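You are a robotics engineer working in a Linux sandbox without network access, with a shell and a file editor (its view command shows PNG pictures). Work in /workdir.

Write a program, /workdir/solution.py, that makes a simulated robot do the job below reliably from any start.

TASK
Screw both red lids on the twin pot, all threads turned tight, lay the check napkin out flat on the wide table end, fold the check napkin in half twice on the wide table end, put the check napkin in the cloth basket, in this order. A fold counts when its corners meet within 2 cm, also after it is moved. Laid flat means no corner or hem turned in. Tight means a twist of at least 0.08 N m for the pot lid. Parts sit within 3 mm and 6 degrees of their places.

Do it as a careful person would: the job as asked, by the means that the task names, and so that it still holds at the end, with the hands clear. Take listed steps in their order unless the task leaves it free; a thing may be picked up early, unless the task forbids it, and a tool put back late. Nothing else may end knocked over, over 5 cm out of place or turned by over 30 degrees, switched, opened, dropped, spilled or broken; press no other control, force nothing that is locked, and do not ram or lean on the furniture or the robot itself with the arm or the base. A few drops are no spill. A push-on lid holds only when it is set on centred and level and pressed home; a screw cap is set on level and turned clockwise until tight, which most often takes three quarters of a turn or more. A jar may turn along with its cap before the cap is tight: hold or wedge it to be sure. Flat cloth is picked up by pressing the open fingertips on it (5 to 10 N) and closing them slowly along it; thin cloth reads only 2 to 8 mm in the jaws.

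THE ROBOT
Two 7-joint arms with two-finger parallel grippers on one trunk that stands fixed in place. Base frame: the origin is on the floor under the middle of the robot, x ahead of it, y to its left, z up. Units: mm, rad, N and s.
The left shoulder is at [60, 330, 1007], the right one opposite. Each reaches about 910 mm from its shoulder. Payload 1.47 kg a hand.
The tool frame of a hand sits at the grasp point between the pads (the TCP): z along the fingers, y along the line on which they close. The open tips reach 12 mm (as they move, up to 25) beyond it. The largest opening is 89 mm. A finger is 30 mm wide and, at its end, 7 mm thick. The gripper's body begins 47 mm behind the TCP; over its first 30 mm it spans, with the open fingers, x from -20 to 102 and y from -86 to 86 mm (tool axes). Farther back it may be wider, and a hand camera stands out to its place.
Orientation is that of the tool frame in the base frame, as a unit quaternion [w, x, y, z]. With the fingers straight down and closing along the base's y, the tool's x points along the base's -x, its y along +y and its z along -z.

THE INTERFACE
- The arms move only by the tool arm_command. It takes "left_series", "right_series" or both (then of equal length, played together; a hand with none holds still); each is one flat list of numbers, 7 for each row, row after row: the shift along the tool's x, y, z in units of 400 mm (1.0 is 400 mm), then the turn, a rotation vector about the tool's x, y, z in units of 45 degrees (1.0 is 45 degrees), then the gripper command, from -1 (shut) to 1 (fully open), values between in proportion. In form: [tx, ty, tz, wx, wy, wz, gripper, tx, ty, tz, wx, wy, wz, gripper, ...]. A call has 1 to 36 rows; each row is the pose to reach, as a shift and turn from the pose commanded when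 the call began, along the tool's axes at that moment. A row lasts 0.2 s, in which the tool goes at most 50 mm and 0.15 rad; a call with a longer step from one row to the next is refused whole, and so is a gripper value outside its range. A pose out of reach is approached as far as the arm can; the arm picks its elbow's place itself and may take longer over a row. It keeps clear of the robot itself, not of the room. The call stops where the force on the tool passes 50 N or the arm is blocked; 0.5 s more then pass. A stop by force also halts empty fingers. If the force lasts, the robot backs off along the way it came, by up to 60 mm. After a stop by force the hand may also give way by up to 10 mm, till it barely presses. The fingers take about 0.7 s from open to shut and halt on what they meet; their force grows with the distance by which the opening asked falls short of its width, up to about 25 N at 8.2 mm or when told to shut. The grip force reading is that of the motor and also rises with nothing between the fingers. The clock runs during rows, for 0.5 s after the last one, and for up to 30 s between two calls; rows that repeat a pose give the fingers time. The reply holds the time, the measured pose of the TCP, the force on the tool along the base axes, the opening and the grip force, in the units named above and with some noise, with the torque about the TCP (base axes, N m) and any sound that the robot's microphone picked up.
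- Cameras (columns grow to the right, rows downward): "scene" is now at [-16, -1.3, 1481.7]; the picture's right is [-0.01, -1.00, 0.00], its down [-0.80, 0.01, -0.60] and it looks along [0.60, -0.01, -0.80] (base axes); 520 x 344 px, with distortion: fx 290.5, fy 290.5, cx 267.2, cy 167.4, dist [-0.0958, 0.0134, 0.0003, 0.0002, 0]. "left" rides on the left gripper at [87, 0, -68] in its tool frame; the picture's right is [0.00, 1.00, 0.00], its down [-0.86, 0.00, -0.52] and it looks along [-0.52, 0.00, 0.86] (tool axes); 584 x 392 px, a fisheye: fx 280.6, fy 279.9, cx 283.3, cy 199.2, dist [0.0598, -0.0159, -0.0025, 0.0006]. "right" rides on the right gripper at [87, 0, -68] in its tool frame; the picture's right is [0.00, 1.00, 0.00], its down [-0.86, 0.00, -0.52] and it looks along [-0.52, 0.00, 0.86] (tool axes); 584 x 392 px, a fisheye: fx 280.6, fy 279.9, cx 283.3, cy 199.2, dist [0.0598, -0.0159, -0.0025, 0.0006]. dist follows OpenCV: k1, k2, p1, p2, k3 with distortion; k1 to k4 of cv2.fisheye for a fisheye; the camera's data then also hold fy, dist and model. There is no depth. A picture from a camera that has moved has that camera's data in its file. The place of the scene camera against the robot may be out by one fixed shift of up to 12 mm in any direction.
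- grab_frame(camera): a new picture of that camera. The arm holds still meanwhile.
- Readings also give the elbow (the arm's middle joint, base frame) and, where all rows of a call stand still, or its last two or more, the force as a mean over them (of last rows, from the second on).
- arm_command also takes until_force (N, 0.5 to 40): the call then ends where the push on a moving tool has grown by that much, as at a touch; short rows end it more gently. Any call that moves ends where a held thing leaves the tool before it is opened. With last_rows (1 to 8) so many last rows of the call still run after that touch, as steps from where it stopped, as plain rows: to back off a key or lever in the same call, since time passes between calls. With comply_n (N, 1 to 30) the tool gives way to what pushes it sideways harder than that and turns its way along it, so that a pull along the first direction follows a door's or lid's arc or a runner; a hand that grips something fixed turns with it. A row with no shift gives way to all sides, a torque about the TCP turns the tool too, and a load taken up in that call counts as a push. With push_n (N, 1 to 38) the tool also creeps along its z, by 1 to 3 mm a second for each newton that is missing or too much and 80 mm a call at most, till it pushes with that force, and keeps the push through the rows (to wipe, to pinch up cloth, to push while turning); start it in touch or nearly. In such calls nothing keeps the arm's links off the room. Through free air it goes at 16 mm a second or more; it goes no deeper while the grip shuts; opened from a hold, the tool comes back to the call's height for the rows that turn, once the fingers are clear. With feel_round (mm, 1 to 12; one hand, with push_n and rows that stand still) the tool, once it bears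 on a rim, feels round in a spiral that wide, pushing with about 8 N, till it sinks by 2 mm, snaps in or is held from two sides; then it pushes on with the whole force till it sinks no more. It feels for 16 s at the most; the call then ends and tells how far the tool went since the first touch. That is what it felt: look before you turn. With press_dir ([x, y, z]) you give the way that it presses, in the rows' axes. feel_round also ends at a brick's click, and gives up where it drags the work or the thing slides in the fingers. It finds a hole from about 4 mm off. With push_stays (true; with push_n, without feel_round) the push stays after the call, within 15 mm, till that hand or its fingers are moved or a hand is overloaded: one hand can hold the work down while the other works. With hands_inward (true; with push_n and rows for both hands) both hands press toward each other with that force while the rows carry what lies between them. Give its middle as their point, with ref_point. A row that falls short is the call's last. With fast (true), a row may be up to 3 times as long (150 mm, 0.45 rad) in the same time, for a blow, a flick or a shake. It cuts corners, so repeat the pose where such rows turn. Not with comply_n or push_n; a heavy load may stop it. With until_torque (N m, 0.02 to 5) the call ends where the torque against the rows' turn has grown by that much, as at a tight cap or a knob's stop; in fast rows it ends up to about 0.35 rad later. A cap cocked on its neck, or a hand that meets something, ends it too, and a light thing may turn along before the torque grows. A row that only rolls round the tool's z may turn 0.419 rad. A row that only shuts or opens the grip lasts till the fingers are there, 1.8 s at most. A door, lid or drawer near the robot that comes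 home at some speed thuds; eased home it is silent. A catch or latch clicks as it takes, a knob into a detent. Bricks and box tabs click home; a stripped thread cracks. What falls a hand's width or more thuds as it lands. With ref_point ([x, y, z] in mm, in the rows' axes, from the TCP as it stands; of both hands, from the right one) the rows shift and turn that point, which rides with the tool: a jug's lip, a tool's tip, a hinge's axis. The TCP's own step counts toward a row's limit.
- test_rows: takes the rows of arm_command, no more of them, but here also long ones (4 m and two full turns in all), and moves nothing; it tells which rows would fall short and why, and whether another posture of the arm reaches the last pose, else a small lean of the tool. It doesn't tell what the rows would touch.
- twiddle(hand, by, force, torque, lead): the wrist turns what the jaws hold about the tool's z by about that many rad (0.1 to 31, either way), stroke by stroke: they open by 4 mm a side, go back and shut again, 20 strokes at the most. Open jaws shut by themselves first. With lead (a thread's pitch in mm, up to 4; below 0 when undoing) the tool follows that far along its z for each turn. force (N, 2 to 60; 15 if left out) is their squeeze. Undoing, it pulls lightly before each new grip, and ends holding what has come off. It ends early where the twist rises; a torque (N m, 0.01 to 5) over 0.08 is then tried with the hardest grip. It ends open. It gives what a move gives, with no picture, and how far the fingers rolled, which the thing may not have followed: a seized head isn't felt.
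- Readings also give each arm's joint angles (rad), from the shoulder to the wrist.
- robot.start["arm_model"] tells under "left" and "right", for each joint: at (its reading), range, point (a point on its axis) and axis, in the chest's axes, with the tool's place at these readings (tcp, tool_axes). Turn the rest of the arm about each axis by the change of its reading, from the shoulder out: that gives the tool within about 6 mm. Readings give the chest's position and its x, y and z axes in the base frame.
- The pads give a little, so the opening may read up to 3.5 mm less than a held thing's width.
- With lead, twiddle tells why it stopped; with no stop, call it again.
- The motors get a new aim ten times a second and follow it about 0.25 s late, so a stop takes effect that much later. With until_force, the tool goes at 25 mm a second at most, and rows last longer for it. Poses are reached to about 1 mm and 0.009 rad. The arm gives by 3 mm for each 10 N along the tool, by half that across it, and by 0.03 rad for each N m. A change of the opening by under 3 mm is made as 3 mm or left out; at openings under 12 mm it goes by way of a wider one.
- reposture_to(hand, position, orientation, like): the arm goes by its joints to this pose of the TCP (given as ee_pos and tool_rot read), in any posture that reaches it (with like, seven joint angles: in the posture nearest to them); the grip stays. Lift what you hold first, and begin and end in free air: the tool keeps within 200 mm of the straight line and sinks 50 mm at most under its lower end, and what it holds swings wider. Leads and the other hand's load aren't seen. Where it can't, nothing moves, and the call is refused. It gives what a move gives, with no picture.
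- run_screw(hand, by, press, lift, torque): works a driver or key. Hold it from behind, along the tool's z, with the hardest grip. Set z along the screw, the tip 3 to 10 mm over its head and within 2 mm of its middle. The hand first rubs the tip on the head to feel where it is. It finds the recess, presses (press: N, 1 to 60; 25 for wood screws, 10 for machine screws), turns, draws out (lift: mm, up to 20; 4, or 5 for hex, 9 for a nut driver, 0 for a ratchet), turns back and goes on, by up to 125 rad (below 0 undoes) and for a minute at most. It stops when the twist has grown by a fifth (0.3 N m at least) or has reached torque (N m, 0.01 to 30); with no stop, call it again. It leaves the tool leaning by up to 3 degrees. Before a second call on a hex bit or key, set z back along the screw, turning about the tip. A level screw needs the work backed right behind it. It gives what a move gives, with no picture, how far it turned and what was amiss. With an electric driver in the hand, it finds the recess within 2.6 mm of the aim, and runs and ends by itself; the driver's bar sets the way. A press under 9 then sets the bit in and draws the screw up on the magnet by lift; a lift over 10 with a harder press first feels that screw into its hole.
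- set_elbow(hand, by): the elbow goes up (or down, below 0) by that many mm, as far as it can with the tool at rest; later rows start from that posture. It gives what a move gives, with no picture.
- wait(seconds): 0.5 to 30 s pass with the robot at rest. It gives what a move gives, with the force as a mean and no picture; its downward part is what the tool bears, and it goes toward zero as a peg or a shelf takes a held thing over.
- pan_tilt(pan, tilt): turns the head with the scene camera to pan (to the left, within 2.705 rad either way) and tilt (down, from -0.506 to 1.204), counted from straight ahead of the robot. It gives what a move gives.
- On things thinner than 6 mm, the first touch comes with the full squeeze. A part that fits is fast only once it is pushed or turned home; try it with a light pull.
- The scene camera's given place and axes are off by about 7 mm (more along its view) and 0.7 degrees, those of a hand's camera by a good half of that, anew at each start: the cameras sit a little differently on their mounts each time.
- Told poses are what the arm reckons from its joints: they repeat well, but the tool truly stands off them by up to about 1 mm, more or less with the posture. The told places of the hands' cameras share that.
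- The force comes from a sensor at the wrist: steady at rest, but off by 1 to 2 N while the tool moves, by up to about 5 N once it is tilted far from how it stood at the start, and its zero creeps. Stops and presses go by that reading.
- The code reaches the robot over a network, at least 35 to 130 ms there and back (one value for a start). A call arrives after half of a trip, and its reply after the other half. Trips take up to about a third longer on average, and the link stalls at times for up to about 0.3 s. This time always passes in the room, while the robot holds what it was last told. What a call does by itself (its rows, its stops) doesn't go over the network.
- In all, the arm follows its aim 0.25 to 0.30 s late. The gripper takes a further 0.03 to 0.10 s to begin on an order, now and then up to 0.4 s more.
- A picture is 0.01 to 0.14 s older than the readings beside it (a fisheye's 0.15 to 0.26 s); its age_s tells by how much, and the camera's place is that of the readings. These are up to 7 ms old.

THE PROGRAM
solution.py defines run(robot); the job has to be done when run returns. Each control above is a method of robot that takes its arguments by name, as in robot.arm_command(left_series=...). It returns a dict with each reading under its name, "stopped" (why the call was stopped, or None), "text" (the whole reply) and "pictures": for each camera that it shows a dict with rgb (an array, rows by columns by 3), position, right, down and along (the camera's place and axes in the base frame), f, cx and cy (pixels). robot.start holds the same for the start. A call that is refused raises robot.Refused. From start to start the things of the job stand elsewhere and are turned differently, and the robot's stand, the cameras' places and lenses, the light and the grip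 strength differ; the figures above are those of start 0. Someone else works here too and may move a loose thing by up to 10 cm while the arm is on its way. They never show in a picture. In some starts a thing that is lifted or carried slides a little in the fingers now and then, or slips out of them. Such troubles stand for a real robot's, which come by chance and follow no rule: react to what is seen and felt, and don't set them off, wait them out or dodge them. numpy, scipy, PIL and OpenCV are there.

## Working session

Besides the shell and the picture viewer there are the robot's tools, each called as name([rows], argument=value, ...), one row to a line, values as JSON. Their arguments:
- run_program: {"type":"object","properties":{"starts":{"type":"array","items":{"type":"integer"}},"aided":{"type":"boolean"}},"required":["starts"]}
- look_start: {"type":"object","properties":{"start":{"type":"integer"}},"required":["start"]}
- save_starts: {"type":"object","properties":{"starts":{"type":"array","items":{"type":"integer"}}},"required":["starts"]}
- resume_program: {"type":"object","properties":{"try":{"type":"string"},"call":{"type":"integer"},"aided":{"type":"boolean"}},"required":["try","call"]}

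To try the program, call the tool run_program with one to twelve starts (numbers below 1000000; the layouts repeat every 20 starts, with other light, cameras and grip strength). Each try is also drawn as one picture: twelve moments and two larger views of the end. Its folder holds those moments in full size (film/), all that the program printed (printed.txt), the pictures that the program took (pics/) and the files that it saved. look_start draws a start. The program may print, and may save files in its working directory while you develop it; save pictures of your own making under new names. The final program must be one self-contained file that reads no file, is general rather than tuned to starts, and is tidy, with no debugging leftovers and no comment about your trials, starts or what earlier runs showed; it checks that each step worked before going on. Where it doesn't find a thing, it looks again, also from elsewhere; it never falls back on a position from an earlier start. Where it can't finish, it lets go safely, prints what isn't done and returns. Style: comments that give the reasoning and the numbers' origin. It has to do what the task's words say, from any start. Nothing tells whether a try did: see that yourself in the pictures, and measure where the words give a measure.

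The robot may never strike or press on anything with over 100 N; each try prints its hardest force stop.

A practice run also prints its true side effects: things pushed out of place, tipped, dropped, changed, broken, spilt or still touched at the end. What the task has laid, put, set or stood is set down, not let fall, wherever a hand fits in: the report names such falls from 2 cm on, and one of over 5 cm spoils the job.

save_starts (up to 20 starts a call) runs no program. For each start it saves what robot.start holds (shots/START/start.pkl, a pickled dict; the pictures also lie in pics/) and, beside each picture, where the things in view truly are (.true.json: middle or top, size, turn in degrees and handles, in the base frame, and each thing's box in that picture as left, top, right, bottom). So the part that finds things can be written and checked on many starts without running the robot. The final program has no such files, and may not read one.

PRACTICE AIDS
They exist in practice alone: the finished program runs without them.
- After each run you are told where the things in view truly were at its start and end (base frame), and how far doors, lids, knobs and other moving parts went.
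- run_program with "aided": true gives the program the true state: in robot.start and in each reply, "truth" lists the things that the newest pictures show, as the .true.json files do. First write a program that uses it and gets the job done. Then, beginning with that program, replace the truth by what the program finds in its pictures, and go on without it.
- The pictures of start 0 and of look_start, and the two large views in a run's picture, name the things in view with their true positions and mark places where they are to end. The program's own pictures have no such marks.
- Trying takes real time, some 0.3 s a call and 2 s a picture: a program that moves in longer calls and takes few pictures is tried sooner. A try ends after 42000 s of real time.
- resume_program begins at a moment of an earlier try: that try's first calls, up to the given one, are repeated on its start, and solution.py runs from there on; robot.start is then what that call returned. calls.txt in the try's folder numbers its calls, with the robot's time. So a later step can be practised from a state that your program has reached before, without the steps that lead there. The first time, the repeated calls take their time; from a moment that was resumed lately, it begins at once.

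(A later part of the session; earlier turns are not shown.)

```bash
cd /workdir; cat src/10_head.py src/20_camera.py src/30_body.py src/35_survey.py
```

```text
"""Screw the lids on the twin pot, then spread, fold and put away the check napkin.

Lengths are mm, angles degrees unless named otherwise; places are in the base frame.
"""
from contextlib import suppress
from copy import copy
from dataclasses import dataclass, replace
from itertools import combinations, permutations

import cv2
import numpy as np
from scipy import ndimage
from scipy.optimize import least_squares
from scipy.spatial.transform import Rotation

# Sizes of the furniture and the things, as measured. Their places are always looked for.
TABLE_Z = 720.0                    # height of the table top
TABLE_DEPTH = 360.0                # of the wide table end, front to back
TRAY_FLOOR, TRAY_HEIGHT = 4.0, 12.0
LID_RADIUS, LID_HEIGHT = 29.0, 14.0
RIM_RADIUS = 24.4                  # middle of the thin rim of a pot's neck
RIM_Z = TABLE_Z + TRAY_FLOOR + 70.0
NECK_SPACING = 82.0
BASKET_SIZE, BASKET_HEIGHT, BASKET_FLOOR = np.array([260.0, 200.0]), 35.0, 4.0
LONG, SHORT = 410.0, 273.0         # the napkin's hems
CHECK = 27.3                       # its pattern's period
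DIAGONAL = float(np.hypot(LONG, SHORT))

# The robot.
SIDE = {"left": 1, "right": -1}    # sign of y on that hand's side
OTHER = {"left": "right", "right": "left"}
OPEN = 89.0
TIP = 25.0                         # the fingertips lie this far past the TCP up to 60 mm of opening
FINGER_WIDTH, FINGER_THICKNESS = 30.0, 7.0


class Setback(Exception):
    """A step did not work; the caller looks again and retries."""


def unit(vector):
    vector = np.asarray(vector, float)
    return vector / np.linalg.norm(vector)


def heading(angle):
    """Level unit vector(s) at that angle from the base's x."""
    angle = np.radians(angle)
    return np.stack([np.cos(angle), np.sin(angle)], -1)


def bearing(vector):
    return float(np.degrees(np.arctan2(vector[1], vector[0])))


def across(vector):
    """The level vector a quarter turn to the left."""
    return np.array([-vector[1], vector[0]])


def distance(a, b):
    return float(np.linalg.norm(np.subtract(a, b)))


def above(place, height):
    """The point that high over the table top."""
    return np.array([place[0], place[1], TABLE_Z + height])


# ---------------------------------------------------------------- cameras

# A hand camera's nominal mount in the tool frame: its place, and its right, down and along.
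MOUNT_PLACE = np.array([87.0, 0.0, -68.0])
MOUNT_PITCH = 31.2
MOUNT_AXES = Rotation.from_euler("y", -MOUNT_PITCH, degrees=True).apply([[0, 1, 0], [-1, 0, 0], [0, 0, 1]])


class View:
    """A picture with its lens and the camera's place."""

    def __init__(self, picture, place=None, axes=None):
        self.rgb = picture["rgb"]
        self.place = np.array(picture["position"] if place is None else place, float)
        self.axes = np.array([picture[k] for k in ("right", "down", "along")] if axes is None else axes, float)
        self.focal = np.array([picture["f"], picture.get("fy", picture["f"])])
        self.centre = np.array([picture["cx"], picture["cy"]])
        self.dist = np.array(picture["dist"], float)
        self.fisheye = picture["model"] == "fisheye"
        # Pixels that show the room. The fisheye goes dark 310 px from its centre.
        rows, columns = np.indices(self.rgb.shape[:2])
        self.clear = (np.hypot(columns - self.centre[0], rows - self.centre[1]) < 310).astype(np.uint8)

    def project(self, points):
        x, y, z = np.moveaxis((np.asarray(points, float) - self.place) @ self.axes.T, -1, 0)
        k = self.dist
        if self.fisheye:
            radius = np.hypot(x, y) + 1e-9
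            angle = np.arctan2(radius, z)
            scale = angle * np.polyval([k[3], k[2], k[1], k[0], 1], angle ** 2) / radius
            u, v = x * scale, y * scale
        else:
            x, y = x / np.maximum(z, 1e-3), y / np.maximum(z, 1e-3)
            r2 = x * x + y * y
            scale = np.polyval([k[4], k[1], k[0], 1], r2)
            u = x * scale + 2 * k[2] * x * y + k[3] * (r2 + 2 * x * x)
            v = y * scale + 2 * k[3] * x * y + k[2] * (r2 + 2 * y * y)
        return np.stack([u, v], -1) * self.focal + self.centre

    def sample(self, points):
        """Colours at a 2-D array of points, and whether each of them is in sight."""
        pixels = np.clip(self.project(points), -1e4, 1e4).astype(np.float32)
        rgb = cv2.remap(self.rgb.astype(np.float32), pixels, None, cv2.INTER_LINEAR)
        return rgb, cv2.remap(self.clear, pixels, None, cv2.INTER_NEAREST) > 0

    def onto(self, points, z):
        """Where the sight lines through these points meet the level z."""
        rays = np.asarray(points, float) - self.place
        return (self.place + rays * (z - self.place[2]) / rays[..., 2:])[..., :2]

    def turned(self, axes):
        """The same view in other axes, given as rows."""
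        view = copy(self)
        view.place, view.axes = axes @ self.place, self.axes @ axes.T
        return view


def wall_axes(toward):
    """Up, left and back: in these axes a sheet that hangs across that direction lies level."""
    return np.array([[0, 0, 1], [*across(toward), 0], [*-toward, 0]])


class Plan:
    """A view redrawn from straight above, true to scale for things on the level z."""

    def __init__(self, view, centre, half, z, cell=1.0):
        self.view, self.z, self.cell = view, z, cell
        half = np.broadcast_to(half, 2)
        self.origin = np.asarray(centre[:2], float) - half
        self.xy = self.origin + cell * np.moveaxis(np.indices((2 * half / cell).astype(int) + 1), 0, -1)
        self.rgb, self.seen = view.sample(np.dstack([self.xy, np.full(self.xy.shape[:2], z)]))
        # Log ratios to green depend little on light and shade, and a camera's cast shifts them
        # by under 0.08. (redness, blueness): table (1.0, 0.1), tray (-0.7, -0.4), basket
        # (0.2, -0.4), napkin from white (0, -0.1) to yellow (0.15, -0.9). The 4 tames dark noise.
        logs = np.log(cv2.GaussianBlur(self.rgb, (0, 0), 0.8) + 4)
        self.redness, self.blueness = logs[..., 0] - logs[..., 1], logs[..., 2] - logs[..., 1]

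    def index(self, places):
        return (np.asarray(places, float) - self.origin) / self.cell

    def at(self, layer, places):
        """A layer's values at these places; zero off the plan."""
        return ndimage.map_coordinates(layer.astype(np.float32), np.moveaxis(self.index(places), -1, 0), order=1)

    def inside(self, polygon):
        """Mask of the convex hull of these places."""
        mask = np.zeros(self.seen.shape, np.uint8)
        hull = cv2.convexHull(np.round(self.index(polygon)[:, ::-1]).astype(np.int32))
        return cv2.fillConvexPoly(mask, hull, 1) > 0

    def disc(self, diameter):
        size = 2 * int(diameter / self.cell / 2) + 1
        return cv2.getStructuringElement(cv2.MORPH_ELLIPSE, (size, size))

    def opened(self, mask, diameter):
        return cv2.morphologyEx(mask.astype(np.uint8), cv2.MORPH_OPEN, self.disc(diameter)) > 0

    def closed(self, mask, diameter):
        return cv2.morphologyEx(mask.astype(np.uint8), cv2.MORPH_CLOSE, self.disc(diameter)) > 0

    def grown(self, mask, by):
        return cv2.dilate(mask.astype(np.uint8), self.disc(2 * by)) > 0

    def shrunk(self, mask, by):
        return ~self.grown(~mask, by)

    def mean(self, layer, weight, sigma):
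        """A layer's local mean over the masked or weighted cells."""
        total, count = (cv2.GaussianBlur((weight * part).astype(np.float32), (0, 0), sigma / self.cell)
                        for part in (layer, 1))
        return total / (count + 1e-9)

    def area(self, mask):
        return float(mask.sum()) * self.cell ** 2


def best_patch(mask, weight=None):
    """The connected part of a mask that holds the most weight (or area)."""
    labels, count = ndimage.label(mask)
    if not count:
        return mask
    return labels == 1 + np.argmax(ndimage.sum(mask if weight is None else weight, labels, range(1, count + 1)))


def mounted_view(picture, error):
    """A hand camera's view in the tool frame; error is its mount's shift (mm) and turn (rad)."""
    return View(picture, MOUNT_PLACE + error[:3], Rotation.from_rotvec(error[3:]).apply(MOUNT_AXES))


def finger_outline(opening):
    """Points on the open fingers' silhouette, the edges' directions and a point inside (tool frame).

    The four edges of a finger: its end, the end and the rear side of its pad, and its back."""
    face = opening / 2 + 1.3       # the pad's rounded border lies this far behind its face
    edges = [((15, face + 2, 11), (15, face + 5, 11), 4),
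             ((12, face + 0.25, 12), (-10, face + 0.25, 12), 10),
             ((-15, face - 0.15, 8), (-15, face - 0.15, -14), 10),
             ((15, face + 7.5, 10), (15, face + 7.5, -1), 7)]
    rows = [np.array([point, unit(np.subtract(end, start)), (0, face + 2, 0)]) * [1, side, 1]
            for side in (1, -1) for start, end, count in edges for point in np.linspace(start, end, count)]
    return np.moveaxis(np.array(rows), 1, 0)


def find_finger_edges(picture, opening, error, search):
    """Where the fingers' outline shows in a picture: pixels, outward normals and which are good."""
    view = mounted_view(picture, error)
    points, directions, inner = finger_outline(opening)
    pixels = view.project(points)
    normals = (view.project(points + directions) - pixels)[:, ::-1] * [1, -1]
    normals /= np.linalg.norm(normals, axis=1, keepdims=True)
    normals *= np.sign(((pixels - view.project(inner)) * normals).sum(1))[:, None]
    # The fingers are dark and grey; everything behind them is brighter or more colourful.
    rgb = view.rgb.astype(np.float32)
    vivid = ndimage.gaussian_filter(np.sqrt(2 * rgb.max(2) - rgb.min(2)), 0.7)

    def read(where):
        return ndimage.map_coordinates(vivid, [where[..., 1], where[..., 0]], order=1, mode="nearest")

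    shifts = np.moveaxis(np.indices((2 * search + 1,) * 2) - search, 0, -1).reshape(-1, 1, 2)
    for finger in (points[:, 1] > 0, points[:, 1] < 0):
        tried, out = pixels[finger] + shifts, normals[finger]
        score = np.clip(read(tried + 1.5 * out) - read(tried - 1.5 * out), -1, 2)
        score -= 0.15 * np.clip(read(tried - 3 * out) - 8, 0, 9)
        pixels[finger] = tried[score.sum(1).argmax()]
    offsets = np.arange(-3, 3.01, 0.1)
    lines = pixels[:, None] + offsets[:, None] * normals[:, None]
    rise = read(lines + 0.8 * normals[:, None]) ** 2 - read(lines - 0.8 * normals[:, None]) ** 2
    best = rise.argmax(1)
    good = (rise.max(1) > 12) & (best > 0) & (best < len(offsets) - 1)
    return lines[np.arange(len(best)), best], normals, good


def mount_error(picture, opening):
    """How a hand camera really sits, from its own open fingers, and what share of their outline fits.

    Mounts are off by some 4 mm and 0.4 degrees (the weak priors), too much for a lid on its neck."""
    error, points = np.zeros(6), finger_outline(opening)[0]
    for search in (24, 0):
        pixels, normals, good = find_finger_edges(picture, opening, error, search)

        def misfit(guess):
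            gaps = ((mounted_view(picture, guess).project(points) - pixels) * normals).sum(1)
            return np.concatenate([good * gaps, guess[:3] / 4, guess[3:] / 0.005])

        error = least_squares(misfit, error, loss="cauchy", f_scale=0.5 + search / 8,
                              x_scale=[1, 1, 1, 0.005, 0.005, 0.005]).x
    return error, np.mean(good & (np.abs(misfit(error)[:len(good)]) < 0.7))

# ---------------------------------------------------------------- the arms

FINGERS_DOWN = Rotation.from_euler("y", 180, degrees=True)
ROW_SHIFT, ROW_TURN, ROW_ROLL, CALL_ROWS = 45.0, 7.8, 22.0, 36    # a little under the interface's limits
WRIST_BEHIND, WRIST_ASIDE = 247.0, 76.0    # the wrist's centre from the TCP, by the arm model
WRIST_REACH = 625.0                        # the straight arm has 649; the rest keeps the elbow bent


@dataclass(frozen=True)
class Pose:
    """Where a hand's fingertips are, and how it is turned and opened.

    At yaw 180 the jaws close along y and the camera is on the far side; the last joint allows
    about 175 degrees either way of the arm's bearing plus 180, so yaw isn't wrapped. lean is a
    level vector: how many degrees the fingers point that way off straight down."""
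    tip: np.ndarray
    yaw: float = 180.0
    lean: tuple = (0.0, 0.0)
    opening: float = 0.0

    @property
    def rotation(self):
        swing = Rotation.from_rotvec([self.lean[1], -self.lean[0], 0], degrees=True)
        return swing * Rotation.from_euler("z", self.yaw, degrees=True) * FINGERS_DOWN

    @property
    def tcp(self):
        return self.tip - self.rotation.apply([0, 0, TIP])

    def shifted(self, by):
        return replace(self, tip=self.tip + by)

    def toward(self, goal, share):
        def mix(a, b):
            return np.add(a, share * np.subtract(b, a))
        return Pose(mix(self.tip, goal.tip), float(mix(self.yaw, goal.yaw)), mix(self.lean, goal.lean),
                    float(mix(self.opening, goal.opening)))


def shoulder(hand):
    return np.array([60.0, 330.0 * SIDE[hand], 1007.0])


def parked(hand):
    """To the side, out of the other hand's and the head's way."""
    return Pose(above((350, 440 * SIDE[hand]), 240), opening=OPEN)


def arm_bearing(hand, place):
    return bearing(np.subtract(place[:2], shoulder(hand)[:2]))


def within_reach(hand, pose):
    along = pose.rotation.apply([0, 0, 1])
    offset = pose.tcp - WRIST_BEHIND * along - shoulder(hand)
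    aside = np.linalg.norm(np.cross(offset, along)) - WRIST_ASIDE
    return np.hypot(offset @ along, aside) <= WRIST_REACH


def leaning(hand, pose, direction=None):
    """The pose, leant along direction (else away from the shoulder) just enough to be reached."""
    direction = heading(arm_bearing(hand, pose.tip)) if direction is None else np.asarray(direction)
    for extra in range(0, 66, 2):
        leant = replace(pose, lean=np.add(pose.lean, extra * direction))
        if within_reach(hand, leant):
            return leant
    raise Setback("out of the arm's reach")


def jaw_yaw(closing, near):
    """Of the yaws at which the jaws close along that level vector, the one next to near."""
    yaw = bearing(closing) - 90
    return yaw + 180 * round((near - yaw) / 180)


class Body:
    """The robot in terms of fingertip poses, with its latest readings."""

    def __init__(self, robot):
        self.robot = robot
        self.readings = dict(robot.start)
        self.asked = {hand: min(self.opening(hand), OPEN) for hand in SIDE}
        self.mount = {hand: np.zeros(6) for hand in SIDE}
        self.mount_fit = {hand: 0.0 for hand in SIDE}
        for hand in SIDE:
            if hand in robot.start["pictures"]:
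                self.calibrate(hand, robot.start["pictures"][hand])

    def opening(self, hand):
        return self.readings[hand + "_opening"]

    def force(self, hand):
        return np.array(self.readings[hand + "_ft_force"])

    def twist(self, hand):
        """Torque that resists a clockwise turn about the vertical, N m."""
        return self.readings[hand + "_ft_torque"][2]

    def pose(self, hand):
        w, *xyz = self.readings[hand + "_tool_rot"]
        rotation = Rotation.from_quat([*xyz, w])
        along = rotation.apply([0, 0, 1])
        level = max(np.hypot(*along[:2]), 1e-9)
        lean = along[:2] / level * np.degrees(np.arctan2(level, -along[2]))
        tip = np.array(self.readings[hand + "_ee_pos"]) + TIP * along
        yaw = np.degrees((Pose(tip, 0.0, lean).rotation.inv() * rotation).as_rotvec() @ [0, 0, -1])
        # The last joint tells which full turn the yaw is in.
        rough = arm_bearing(hand, tip) + 180 + SIDE[hand] * np.degrees(self.readings[hand + "_joint angles"][6])
        return Pose(tip, yaw + 360 * round((rough - yaw) / 360), lean, self.asked[hand])

    def move(self, paths, step=ROW_SHIFT, rows=1, rest=0, **options):
        """Take each hand through its list of poses, in step with the other.

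        A leg has at least rows rows of at most step mm; rest rows then stand still. Returns whether
        a stop asked for in options came; any other stop is a Setback."""
        last = {hand: self.pose(hand) for hand in paths}
        series = {hand: [] for hand in paths}
        for leg in zip(*paths.values()):
            goals = dict(zip(paths, leg))
            count = max(rows, *(self.rows_needed(last[hand], goals[hand], step) for hand in paths))
            for hand in paths:
                series[hand] += [last[hand].toward(goals[hand], (i + 1) / count) for i in range(count)]
            last = goals
        for hand in paths:
            series[hand] += [last[hand]] * rest
        for first in range(0, len(next(iter(series.values()))), CALL_ROWS):
            parts = {hand: poses[first:first + CALL_ROWS] for hand, poses in series.items()}
            stopped = self.send(parts, options)
            if stopped and "asked" in stopped:
                return True
            if stopped:
                raise Setback(stopped)
        return False

    @staticmethod
    def rows_needed(start, goal, step):
        shift, tilt = distance(start.tip, goal.tip), distance(start.lean, goal.lean)
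        only_rolls = shift == 0 and tilt == 0
        turn = (abs(goal.yaw - start.yaw) + tilt) / (ROW_ROLL if only_rolls else ROW_TURN)
        return int(np.ceil(max(shift / step, turn)))

    def send(self, series, options):
        """One call of arm_command, its rows counted from where the tools stand."""
        arguments = {}
        for hand, poses in series.items():
            start = self.pose(hand)
            back = start.rotation.inv()
            rows = [[*back.apply(pose.tcp - start.tcp) / 400, *(back * pose.rotation).as_rotvec() / (np.pi / 4),
                     np.clip(2 * pose.opening / OPEN - 1, -1, 1)] for pose in poses]
            arguments[hand + "_series"] = np.round(rows, 6).ravel().tolist()
        try:
            reply = self.robot.arm_command(**arguments, **options)
        except self.robot.Refused as refusal:
            raise Setback(str(refusal)) from refusal
        self.readings.update(reply)
        self.asked.update({hand: poses[-1].opening for hand, poses in series.items()})
        if "out of reach" in reply["text"] and not reply["stopped"] and any(
                distance(self.pose(hand).tip, poses[-1].tip) > 12 for hand, poses in series.items()):
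            for hand in series:
                self.straighten(hand)
            return "the arm fell short"
        return reply["stopped"]

    def go(self, hand, *poses, **how):
        return self.move({hand: poses}, **how)

    def grip(self, hands, opening, **how):
        """Change the opening where the hands stand."""
        self.move({hand: [replace(self.pose(hand), opening=opening)] for hand in hands}, **how)

    def way_to(self, hand, goal):
        """Straight up from the table first, then on to the goal."""
        pose = self.pose(hand)
        return [leaning(hand, replace(pose, tip=above(pose.tip, max(pose.tip[2] - TABLE_Z, 110)))), goal]

    def park(self, *hands):
        paths = {hand: self.way_to(hand, parked(hand)) for hand in hands
                 if distance(self.pose(hand).tip, parked(hand).tip) > 20 or self.opening(hand) < OPEN - 2}
        if paths:
            self.move(paths)
        for hand in hands:
            self.straighten(hand)

    def straighten(self, hand):
        """Bring the elbow back over the line from shoulder to hand; the hand must be in free air.

        Row by row the elbow wanders sideways, till the first joint would meet its end."""
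        joints, pose = self.readings[hand + "_joint angles"], self.pose(hand)
        if abs(joints[2]) > 0.7:
            turn = arm_bearing(hand, pose.tip)
            first, last = SIDE[hand] * np.radians([-turn, pose.yaw - turn - 180])
            with suppress(self.robot.Refused):
                self.readings.update(self.robot.reposture_to(
                    hand=hand, position=self.readings[hand + "_ee_pos"], orientation=self.readings[hand + "_tool_rot"],
                    like=[float(first), 0.2, 0.0, joints[3], 0.0, 1.2, float(last)]))

    def picture(self, camera):
        return self.robot.grab_frame(camera=camera)["pictures"][camera]

    def calibrate(self, hand, picture):
        """Keep the best fit of the camera's mount; a finger before a dark ground fits badly."""
        if self.mount_fit[hand] < 0.9 and self.opening(hand) > OPEN - 2:
            error, fit = mount_error(picture, self.opening(hand))
            if fit > max(self.mount_fit[hand], 0.5):
                self.mount[hand], self.mount_fit[hand] = error, fit

    def look(self, hand):
        """The hand camera's view, placed by the calibrated mount, with the fingers masked out."""
        picture = self.picture(hand)
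        self.calibrate(hand, picture)
        local = mounted_view(picture, self.mount[hand])
        tool = View(picture).axes.T @ MOUNT_AXES
        view = View(picture, self.readings[hand + "_ee_pos"] + tool @ local.place, local.axes @ tool.T)
        half = self.opening(hand) / 2
        end = TIP + 1 - 12 * (2 * half / OPEN) ** 3    # the tips draw back by 13 mm as they open
        for side in (1, -1):
            corners = [(x, side * (half + y), z) for x in (-18, 18)
                       for y, z in ((-1, end), (11, end), (17, end - 16), (-1, -45), (50, -45))]
            cv2.fillConvexPoly(view.clear, cv2.convexHull(local.project(corners).astype(np.int32)), 0)
        return view

    def viewpoint(self, hand, target, height, yaw=180.0, lean=0.0):
        """A pose whose camera is that high over the target and has it in the picture's clear part.

        The fingers hide what lies over 11 degrees below the optical axis, so the target goes 12 above."""
        for extra in range(0, 60, 4):
            pose = Pose(np.zeros(3), yaw, lean * -heading(yaw) + extra * heading(arm_bearing(hand, target)), OPEN)
            sight = pose.rotation.apply(Rotation.from_euler("y", 12 - MOUNT_PITCH, degrees=True).apply([0, 0, 1]))
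            camera = target + sight * height / sight[2]
            pose = pose.shifted(camera - pose.tcp - pose.rotation.apply(MOUNT_PLACE))
            if within_reach(hand, pose):
                return pose
        raise Setback("no viewpoint within reach")

    def look_at(self, hand, target, height, yaw=180.0, lean=0.0, alone=False):
        """A view of the target from a viewpoint; if alone, the other hand parks meanwhile."""
        paths = {hand: self.way_to(hand, self.viewpoint(hand, target, height, yaw, lean))}
        if alone:
            paths[OTHER[hand]] = self.way_to(OTHER[hand], parked(OTHER[hand]))
        # Two rows of rest: the arm lags 0.3 s and the picture another 0.25 s.
        self.move(paths, rest=2)
        view = self.look(hand)
        for moved in paths:
            self.straighten(moved)
        return view


# ---------------------------------------------------------------- seeing the table

def pale(plan):
    """Cells of the napkin's or the basket's colours: neither red, green, blue nor black."""
    return plan.seen & (np.abs(plan.redness - 0.07) < 0.3) & (plan.blueness < 0.12) & (plan.rgb[..., 1] > 28)


def cloth_mask(plan):
    """The cells that show the napkin; none if it isn't in view."""
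    light = pale(plan)
    inner = plan.shrunk(light, 3)
    # The checks swing the blueness by 0.05 to 0.2 (root mean square), the basket's weave by under 0.02.
    swing = plan.mean(plan.blueness, inner, 2) - plan.mean(plan.blueness, inner, 10)
    yellow = inner & (plan.blueness < -0.45) & (swing < -0.04) & (plan.mean(swing ** 2, inner, 10) > 0.06 ** 2)
    if plan.area(yellow) < 300:
        return np.zeros_like(light)
    # The napkin's white and yellow share one tint, and the basket's is 0.09 redder. The blurred
    # border with the table is redder too, so it is taken back in afterward.
    tint = plan.redness + 0.16 * plan.blueness
    own = light & (plan.mean(tint, light, 1.5) < np.median(tint[yellow]) + 0.045)
    # No part of the napkin is farther than a check and a half from yellow, unlike floor and robot.
    own = plan.opened(own & plan.grown(yellow, 22), 5)
    return ndimage.binary_fill_holes(best_patch(plan.closed(light & plan.grown(own, 3), 4), yellow))


def footprint(plan, mask, height):
    """The outline on the table of an upright thing that high, from its silhouette in a plan."""
    low = cv2.convexHull(plan.xy[mask].astype(np.float32))[:, 0]
    high = plan.view.onto(np.column_stack([low, np.full(len(low), plan.z)]), plan.z + height)
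    _, shared = cv2.intersectConvexConvex(low, high.astype(np.float32))
    return (low if shared is None else shared[:, 0]).astype(float)


def basket_cells(plan):
    return pale(plan) & (plan.blueness < -0.22) & ~plan.grown(cloth_mask(plan), 6)


def tray_cells(plan, within):
    green = plan.opened(within & plan.seen & (plan.redness < -0.3) & (plan.blueness < -0.1), 4)
    return green & best_patch(plan.closed(green, 90))    # the pot, 72 wide, splits the tray in two


def depth_in(outline, place):
    """How far inside an outline a place lies; negative outside."""
    return cv2.pointPolygonTest(np.float32(outline), tuple(map(float, place)), True)


class Layout:
    """What stands where on the table: the tray toward the right hand, the basket toward the left."""

    def __init__(self):
        self.front = None                  # x of the table's front edge
        self.tray = self.basket = None     # footprints
        self.pot = []                      # the middles of its necks

    def survey(self, view, centre, half):
        plan = Plan(view, centre, half, TABLE_Z, 2.0)
        wood = plan.opened(plan.seen & (plan.redness > 0.6), 12)
        if plan.area(wood) < 200 * 200:
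            raise Setback("the table is not in view")
        # The lower third of the columns' first wood: fingers or cloth hide the edge in some of them.
        front = float(np.percentile(plan.xy[wood.argmax(0), 0, 0][wood.any(0)], 35))
        top = plan.inside(plan.xy[wood]) & (np.abs(plan.xy[..., 0] - front - TABLE_DEPTH / 2) < TABLE_DEPTH / 2 + 15)
        green = tray_cells(plan, top)
        tan = best_patch(plan.opened(top & basket_cells(plan), 24))
        if plan.area(green) < 70 * 70 or plan.area(tan) < 100 * 100:
            raise Setback("the tray or the basket is not in view")
        self.front = front
        self.tray, self.basket = footprint(plan, green, TRAY_HEIGHT), footprint(plan, tan, BASKET_HEIGHT)

    @property
    def gap(self):
        return self.basket[:, 1].min() - self.tray[:, 1].max()

    def spot(self, behind, aside=0.0):
        """The place that far behind the front edge and to the left of the gap's middle."""
        return np.array([self.front + behind, self.tray[:, 1].max() + self.gap / 2 + aside])

    def has_room(self, pose):
        """Whether a hand can come down there: on the table, off the walls of tray and basket, off the pot."""
        def box(xs, y, z):
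            return np.array([(pose.tip + pose.rotation.apply([xs[i], side * y, z]))[:2]
                             for i, side in ((0, 1), (0, -1), (1, -1), (1, 1))])

        fingers = box((-15, 15), pose.opening / 2 + 9, 0)
        # The knuckles and the camera begin 72 mm up, a little lower than the pot's lids.
        housing = box((-22, 104), pose.opening / 2 + 44, -72)
        depths = np.array([[depth_in(outline, point) for point in fingers] for outline in (self.tray, self.basket)])
        return (fingers[:, 0].min() > self.front - 4 and ((depths.max(1) < -3) | (depths.min(1) > 14)).all()
                and all(depth_in(housing, neck) < -LID_RADIUS - 5 for neck in self.pot))
```

```bash
cd /workdir; cat src/50_napvision.py src/60_spread.py
```

```text
# ---------------------------------------------------------------- seeing the napkin

PINCH = 32.0    # opening before a pinch: it gathers a pleat half as high


class Napkin:
    """The napkin's outline as one view shows it."""

    def __init__(self, view, centre, half, z=TABLE_Z + 2):
        self.plan = Plan(view, centre, half, z)
        self.mask = cloth_mask(self.plan)
        self.area = self.plan.area(self.mask)
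        if self.area < 50 * 50:
            raise Setback("the napkin is not in view")
        contour = max(cv2.findContours(self.mask.astype(np.uint8), cv2.RETR_EXTERNAL, cv2.CHAIN_APPROX_NONE)[0], key=len)
        self.outline = self.plan.xy[contour[:, 0, 1], contour[:, 0, 0]]
        self.middle = self.plan.xy[self.mask].mean(0)

    def extreme(self, direction):
        return self.outline[(self.outline @ direction).argmax()]

    def tips(self):
        """The outline's pointed places, sharpest first: a free corner has a quarter of cloth round it."""
        share = self.plan.at(self.plan.mean(self.mask | ~self.plan.seen, np.ones_like(self.mask), 7), self.outline)
        found = []
        for index in np.argsort(share):
            if (not found or share[index] < 0.42) and all(distance(self.outline[index], other) > 45 for other in found):
                found.append(self.outline[index])
        return found

    def corner_toward(self, direction):
        return max(self.tips(), key=lambda place: place @ direction)

    def corners(self):
        """Where the outline's four straight sides meet: near left, near right, far right, far left."""
        box = cv2.boxPoints(cv2.minAreaRect(self.outline.astype(np.float32))).astype(float)
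        box = box[np.argsort([-bearing(corner - box.mean(0)) % 360 for corner in box])][[2, 1, 0, 3]]
        lines = []
        for start, end, opposite in zip(box, np.roll(box, -1, 0), np.roll(box, -2, 0)):
            along = (self.outline - start) @ (end - start) / distance(start, end) ** 2
            inward = (self.outline - end) @ (opposite - end) / distance(opposite, end) ** 2
            side = self.outline[(np.abs(along - 0.5) < 0.42) & (inward < 0.4)]
            if len(side) < 20:
                return box
            line = cv2.fitLine(side.astype(np.float32), cv2.DIST_HUBER, 1.0, 0.01, 0.01).ravel()
            lines.append([*across(line[:2]), across(line[:2]) @ line[2:]])
        pairs = np.stack([np.roll(lines, 1, 0), lines], 1)
        return np.linalg.solve(pairs[..., :2], pairs[..., 2:])[..., 0]

    def stripes(self, place, direction):
        """How strongly the checks round that place repeat along and across that direction."""
        plan = self.plan
        # A window of about one check's radius tells directions some 10 degrees apart.
        window = np.exp(-((plan.xy - place) ** 2).sum(-1) / (2 * 24 ** 2)) * plan.shrunk(self.mask, 4)
        swing = window * (plan.blueness - plan.mean(plan.blueness, self.mask, 12))
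        return sum(abs((swing * np.exp(2j * np.pi * plan.xy @ way / CHECK)).sum()) ** 2
                   for way in (direction, across(direction)))

    def misfit(self, size):
        """How the outline differs from a full rectangle of that size (along y, along x).

        Returns by how much the two side hems and the near and far ones are too long, and how
        far the cloth stays from each corner."""
        corners = self.corners()
        sides = np.linalg.norm(corners - np.roll(corners, -1, 0), axis=1) - [*size, *size]
        return sides, np.linalg.norm(self.outline - corners[:, None], axis=2).min(1)

    def pinch_near(self, layout, hand, goal, closings, yaw=None, margin=2):
        """The pinch nearest to goal, along one of these directions, with both fingertips wholly on cloth."""
        places = goal + np.moveaxis(np.mgrid[-70:71:2, -70:71:2], 0, -1).reshape(-1, 2)
        places = places[np.argsort(np.linalg.norm(places - goal, axis=1))]
        cloth, options = self.plan.shrunk(self.mask, margin), []
        for closing in closings:
            pads = np.array([side * (PINCH / 2 + depth) * closing + width * across(closing) for side in (1, -1)
                             for depth in (0, FINGER_THICKNESS) for width in np.linspace(-0.5, 0.5, 5) * FINGER_WIDTH])
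            fits = places[self.plan.at(cloth, places[:, None] + pads).min(1) > 0.5]
            for place in np.concatenate([fits[:20], fits[20::25]]):
                with suppress(Setback):
                    pose = pinch_pose(layout, hand, place, closing, yaw=yaw)
                    # A leaning finger holds with its corner only: 3 degrees count as a millimetre.
                    options.append((distance(place, goal) + np.hypot(*pose.lean) / 3, pose))
                    break
        if not options:
            raise Setback("no place to pinch the napkin")
        return min(options, key=lambda option: option[0])[1]


def lowest_corner(views, place, toward):
    """Where the sight lines to the lowest yellow of the napkin that hangs over that place meet.

    Also returns by how much they miss each other: two low corners may each be lowest in one view."""
    axes = wall_axes(toward)
    # From 215 mm up, the sight lines pass over the basket and all else that is tan.
    centre, sights = axes @ above(place, 335), []
    for view in views:
        plan = Plan(view.turned(axes), centre, (120, 200), centre[2])
        yellow = plan.opened(pale(plan) & (plan.blueness < -0.35) & (plan.redness > -0.05), 4)
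        points = plan.xy[yellow & best_patch(plan.closed(yellow, 22), yellow)]
        if len(points) < 200:
            return None, np.inf
        lowest = points[points[:, 0] < points[:, 0].min() + 5].mean(0)
        sights.append(unit(np.array([*lowest, centre[2]]) @ axes - view.place))
    apart = views[1].place - views[0].place
    lengths = np.linalg.lstsq(np.transpose([sights[0], -sights[1]]), apart, rcond=None)[0]
    ends = [view.place + length * sight for view, length, sight in zip(views, lengths, sights)]
    return np.mean(ends, 0), distance(*ends)


def pinch_pose(layout, hand, place, closing, opening=PINCH, yaw=None):
    """The hand on the table at that place, turned near that yaw or else with its camera to the left.

    Both fingertips must touch, so the hand may lean only about the line on which they close."""
    turn = arm_bearing(hand, place)
    outward = across(closing) * np.sign(across(closing) @ heading(turn))
    first = jaw_yaw(closing, 225 + turn if yaw is None else yaw)
    for yaw in (first, first - 180, first + 180):
        for lean in range(0, 46, 2):
            pose = Pose(above(place, FINGER_WIDTH / 2 * np.sin(np.radians(lean))), yaw, lean * outward, opening)
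            if within_reach(hand, pose):
                if 10 < yaw - turn < 350 and layout.has_room(pose):
                    return pose
                break
    raise Setback("no room or reach for a pinch")


# ---------------------------------------------------------------- holding the napkin

AHEAD, LEFTWARD = np.array([1.0, 0.0]), np.array([0.0, 1.0])
ANY_WAY = heading(np.arange(0, 180, 15))
HELD = 0.7          # the jaws read 1.6 or more with cloth between them, and 0 without


def overview(body, layout):
    """The napkin from high over the gap, or from other sides if need be; the layout is renewed too."""
    centre = layout.spot(TABLE_DEPTH / 2)
    for hand, height, lean in (("right", 420, 20), ("left", 440, 20), ("right", 520, 28)):
        with suppress(Setback):
            view = body.look_at(hand, above(layout.spot(120), 0), height, lean=lean, alone=True)
            # A napkin that lies on the tray or in the basket may hide them; they then keep their places.
            with suppress(Setback):
                layout.survey(view, centre, (260, 560))
            return Napkin(view, centre, (250, 520))
    raise Setback("the napkin is nowhere in view")


def close_look(body, hand, place, alone=False):
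    """The napkin round that place, from straight above so that raised cloth isn't seen displaced."""
    return Napkin(body.look_at(hand, above(place, 0), 260, lean=12, alone=alone), place, 170)


def check_held(body, *hands):
    if any(body.opening(hand) < HELD for hand in hands):
        raise Setback("the napkin is not in the fingers")


def touch_down(body, poses):
    """Bring the open fingertips down, ever slower, to just over the cloth."""
    body.move({hand: [leaning(hand, pose.shifted([0, 0, 90])), pose.shifted([0, 0, 22]), pose.shifted([0, 0, 5])]
               for hand, pose in poses.items()}, rows=2)


def pinch(body, poses, force=6):
    """Press the open fingertips on the cloth and close them slowly along it."""
    touch_down(body, poses)
    body.move({hand: [body.pose(hand), replace(body.pose(hand), opening=0)] for hand in poses}, rows=5, push_n=force)
    # Friction may hold the jaws ajar till they are off the table.
    body.move({hand: [body.pose(hand).shifted([0, 0, 8])] for hand in poses}, rows=3)
    check_held(body, *poses)


def carried(body, hand, place, height, yaw=None):
    """The hand with its fingertips there, upright or leaning ahead as far as reach demands."""
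    pose = replace(body.pose(hand), tip=above(place, height), lean=(0.0, 0.0))
    return leaning(hand, pose if yaw is None else replace(pose, yaw=yaw), AHEAD)


def carry_both(body, layout, span, stations, yaws=None, aside=0.0, **how):
    """Take both hands, span apart, through stations of (distance behind the front edge, height)."""
    body.move({hand: [carried(body, hand, layout.spot(behind, aside + side * span / 2), height, (yaws or {}).get(hand))
                      for behind, height in stations] for hand, side in SIDE.items()}, **how)
    check_held(body, *SIDE)


def hand_span(body):
    return distance(body.pose("left").tip, body.pose("right").tip)


def let_go(body, *hands, away=(0.0, 0.0)):
    """Open just enough to free the pleat, and rise off it."""
    body.grip(hands, PINCH + 14)
    body.move({hand: [leaning(hand, body.pose(hand).shifted([*away, 60]))] for hand in hands}, step=25)


def part_hands(body, *hands):
    """Hands that stand close move sideways first, or their cameras would meet as they turn."""
    if hands and hand_span(body) < 260:
        body.move({hand: [leaning(hand, body.pose(hand).shifted([0, 260 / len(hands) * SIDE[hand], 50]))] for hand in hands})


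def put_down(body, layout):
    """After a setback: lay what is held on the middle of the table, and clear the hands away."""
    holding = [hand for hand in SIDE if body.asked[hand] == 0 and body.opening(hand) >= HELD]
    empty = [hand for hand in SIDE if hand not in holding]
    if empty:
        let_go(body, *empty)
        part_hands(body, *empty)
        body.park(*empty)
    if holding:
        tips = {hand: body.pose(hand).tip for hand in holding}
        middle = np.mean(list(tips.values()), 0)
        narrow = min(1.0, (layout.gap - 160) / hand_span(body))
        body.move({hand: [carried(body, hand, layout.spot(170) + narrow * (tip - middle)[:2], height)
                          for height in (max(middle[2] - TABLE_Z, 70), 20)] for hand, tip in tips.items()}, step=25)
        let_go(body, *holding)
        part_hands(body, *holding)


# ---------------------------------------------------------------- spreading the napkin

NEAR_HEM = 25.0     # where the spread napkin begins, behind the table's front edge
OVERHANG = 8.0      # the hem then hangs 50 mm over the edge; at 90 its weight would draw the napkin off


def hang(body, layout, behind, height, yaws=None):
    """Hang the napkin taut between the hands; returns how far apart they then are."""
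    poses = {hand: body.pose(hand) for hand in SIDE}
    # Unless told otherwise the hands turn as the line between them does, so that the cloth isn't twisted.
    turn = 90 - bearing(poses["left"].tip - poses["right"].tip)
    yaws = {hand: np.clip(pose.yaw + turn, 70, 290) for hand, pose in poses.items()} | (yaws or {})
    carry_both(body, layout, hand_span(body) - 10, [(150, max(height, 220)), (behind, height)], yaws, step=35)
    carry_both(body, layout, DIAGONAL, [(behind, height)], step=5, until_force=1.5)
    return hand_span(body)


def pinch_tip(body, layout, hand, near, choose, closings, yaw=None):
    """Pinch the tip that choose picks from a close look near that place.

    With one fingertip on more layers than the other a pinch fails; it is then tried another way."""
    for attempt in range(3):
        napkin = close_look(body, hand, near)
        near = choose(napkin)
        pose = napkin.pinch_near(layout, hand, near, closings, yaw, margin=2 + 4 * attempt)
        with suppress(Setback):
            return pinch(body, {hand: pose})
        let_go(body, hand)
        closings = heading(pose.yaw + np.arange(-45, 46, 15))
    raise Setback("the pinch takes no cloth")


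def catch_lowest(body, layout, holder):
    """Hang the napkin from one hand, over the table, and shut the other on its lowest corner."""
    free = OTHER[holder]
    place, toward = layout.spot(max(100, 620 - layout.front)), heading(-65 * SIDE[free])

    def level(tip, back, aside=0):
        return Pose(tip + [*aside * across(toward) - back * toward, 0], 180 + bearing(toward), 95 * toward, OPEN)

    held, height = body.pose(holder), 700
    body.move({holder: [leaning(holder, held.shifted([0, 0, 60])),
                        leaning(holder, Pose(above(place, height), np.clip(held.yaw, 120, 240)))],
               free: body.way_to(free, parked(free))}, step=35)
    body.straighten(free)
    for attempt in range(4):
        views = []
        for aside in (-110, 110):
            body.go(free, level(above(place, 225), 150, aside * SIDE[free]), rest=3)
            views.append(body.look(free))
        corner, miss = lowest_corner(views, place, toward)
        check_held(body, holder)
        if corner is None:
            height -= 100
        elif miss < 20 + 6 * attempt and distance(corner[:2], place) < 130:
            body.go(free, level(corner + [0, 0, 6], 110), step=35)
            body.go(free, level(corner + [0, 0, 6], -25), step=20)
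            body.grip([free], 0, rows=5)
            if body.opening(free) >= HELD:
                return
            body.go(free, level(corner, 150), step=25)
        # Turned, the napkin shows its corners from another side.
        body.go(holder, leaning(holder, Pose(above(place, max(height, 500)), (180, 110, 250, 180)[attempt])))
    raise Setback("the hanging napkin's corner can't be caught")


def swap_to_flap(body, layout):
    """Lay the stretched diagonal down, and move one hand on to the corner of the upper half.

    The halves hang together. Drawn over the front edge, their corners come last and lie out flat."""
    span = min(hand_span(body) - 40, layout.gap - 45)
    carry_both(body, layout, span, [(-15, 290), (-15, 170), (215, 45), (275, 18)], step=25, rest=2)
    flaps = Napkin(View(body.picture("scene")), layout.spot(150), (190, 290))
    grips = {hand: body.pose(hand).tip[:2] for hand in SIDE}
    middle = np.mean(list(grips.values()), 0)

    def flap_corner(napkin, hand):
        """On that hand's side, the point with the longest way round from grip to grip."""
        points = napkin.outline[SIDE[hand] * (napkin.outline[:, 1] - middle[1]) > 15]
        if not len(points):
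            raise Setback("the halves don't lie out")
        return points[sum(np.linalg.norm(points - grip, axis=1) for grip in grips.values()).argmax()]

    corners = {hand: flap_corner(flaps, hand) for hand in SIDE}
    hems = {hand: unit(grips[OTHER[hand]] - corner) for hand, corner in corners.items()}
    hand = upper_half(flaps, np.mean(list(corners.values()), 0) + 85 * AHEAD)
    let_go(body, hand)
    pinch_tip(body, layout, hand, corners[hand], lambda napkin: flap_corner(napkin, hand),
              heading(bearing(hems[hand]) + np.array([90, 80, 100, 70, 110])), bearing(hems[hand]))
    return hand


def upper_half(flaps, overlap):
    """Where the halves overlap, the checks run along the upper one's long hem, 30 degrees off the fold."""
    return max(SIDE, key=lambda hand: flaps.stripes(overlap, heading(-62 * SIDE[hand])))


def hangs_open(body):
    """Whether the head sees the whole napkin hang between the hands, with nothing slung over the hem."""
    axes = wall_axes(AHEAD)
    centre = axes @ (np.mean([body.pose(hand).tip for hand in SIDE], 0) - [0, 0, SHORT / 2])
    return Napkin(View(body.picture("scene")).turned(axes), centre, (190, 260), centre[2]).area > 0.75 * LONG * SHORT


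def take_long_hem(body, layout, tip):
    """From a pinch near that place, end with the napkin hanging open by a long hem.

    What hangs lowest is always a corner, and from a corner it is the opposite one."""
    holder = "left" if tip[1] > layout.spot(0)[1] else "right"
    body.park(OTHER[holder])
    pinch_tip(body, layout, holder, tip, lambda napkin: min(napkin.tips(), key=lambda place: distance(place, tip)), ANY_WAY)
    for attempt in range(8):
        catch_lowest(body, layout, holder)
        holder = OTHER[holder]
        # A caught corner leaves the jaws on the camera's side, which so must face the other hand.
        # Each grip lies 15 to 35 mm in from its corner.
        if hang(body, layout, 150, 400, {hand: 180 - 90 * side for hand, side in SIDE.items()}) > DIAGONAL - 60:
            holder = swap_to_flap(body, layout)
            span = hang(body, layout, 260, SHORT + 20, {OTHER[holder]: 180 + 90 * SIDE[holder]})
            if LONG - 90 < span < LONG + 10 and hangs_open(body):
                return
        body.grip([OTHER[holder]], OPEN)
    raise Setback("found no long hem")


def take_near_hem(body, layout, napkin):
    """Pinch the two near corners of a napkin that is spread already."""
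    ends = dict(zip(("left", "right"), napkin.corners()))
    along = unit(ends["left"] - ends["right"])
    square = heading(bearing(across(along)) + np.array([0, -10, 10]))
    pinch(body, {hand: napkin.pinch_near(layout, hand, end, square, 180 + 90 * SIDE[hand]) for hand, end in ends.items()})


def lay_back(body, layout):
    """Draw the hanging napkin toward the robot, till the pinched hem can hang over the front edge."""
    span = hand_span(body) - 6
    carry_both(body, layout, span, [(315, SHORT + 5)], step=35, rest=2)
    carry_both(body, layout, span, [(255, 228), (195, 195), (40, 60), (-OVERHANG, 20)], step=22)
    let_go(body, *SIDE, away=(-10, 0))


def draw_out(body, layout, napkin):
    """Press near the far corners and slide them to their places; the near hem trails over the edge."""
    far = dict(zip(("right", "left"), napkin.corners()[2:]))
    along = unit(far["left"] - far["right"])
    half = min(distance(*far.values()) + 24, LONG + 8) / 2
    ends = {hand: pinch_pose(layout, hand, layout.spot(NEAR_HEM + SHORT - 24, side * (half - 60)), LEFTWARD, yaw=180)
            for hand, side in SIDE.items()}
    starts = {hand: replace(end, tip=np.array([*far[hand] - 60 * SIDE[hand] * along + 24 * across(along), end.tip[2]]))
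              for hand, end in ends.items()}
    slide(body, starts, {hand: (ends[hand].tip - starts[hand].tip)[:2] for hand in SIDE})


def slide(body, starts, shifts):
    """Press the fingertips on the cloth and slide it over the table, which has less friction."""
    touch_down(body, starts)
    body.move({hand: [body.pose(hand), body.pose(hand).shifted([*shifts[hand], 0])] for hand in starts},
              rows=4, step=8, push_n=4)
    body.move({hand: [leaning(hand, body.pose(hand).shifted([0, 0, 50]))] for hand in starts}, step=25)


def skew(napkin):
    """By how much the diagonal from the near left corner is the longer one."""
    near_left, near_right, far_right, far_left = napkin.corners()
    return distance(near_left, far_right) - distance(near_right, far_left)


def square_up(body, layout, napkin):
    """Stretch the shorter diagonal: the weave keeps some of the skew from hanging by the other."""
    corners = napkin.corners()
    ends = {"left": corners[3], "right": corners[1]} if skew(napkin) > 0 else {"left": corners[0], "right": corners[2]}
    along = unit(ends["left"] - ends["right"])
    starts = {hand: pinch_pose(layout, hand, end - 24 * SIDE[hand] * np.sign(along), LEFTWARD, 14, yaw=180)
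              for hand, end in ends.items()}
    slide(body, starts, {hand: side * (4 + 0.4 * abs(skew(napkin))) * along for hand, side in SIDE.items()})


def is_flat(napkin):
    """A hem turned in is a strip of 20 mm or more, and a corner turned in leaves a gap of 15."""
    sides, gaps = napkin.misfit((LONG, SHORT))
    return napkin.area > 0.97 * LONG * SHORT and np.abs(sides).max() < 12 and gaps.max() < 11


def spread(body, layout):
    """Work from any heap to a flat napkin, and return its view."""
    for attempt in range(8):
        try:
            napkin = overview(body, layout)
            if is_flat(napkin):
                return napkin
            if attempt % 2 and napkin.area > 0.85 * LONG * SHORT:
                take_near_hem(body, layout, napkin)
                hang(body, layout, 260, SHORT + 20)
            else:
                take_long_hem(body, layout, napkin.tips()[0])
            lay_back(body, layout)
            draw_out(body, layout, overview(body, layout))
        except Setback as setback:
            print("spreading:", setback)
            put_down(body, layout)
    raise Setback("the napkin doesn't come to lie flat")
```

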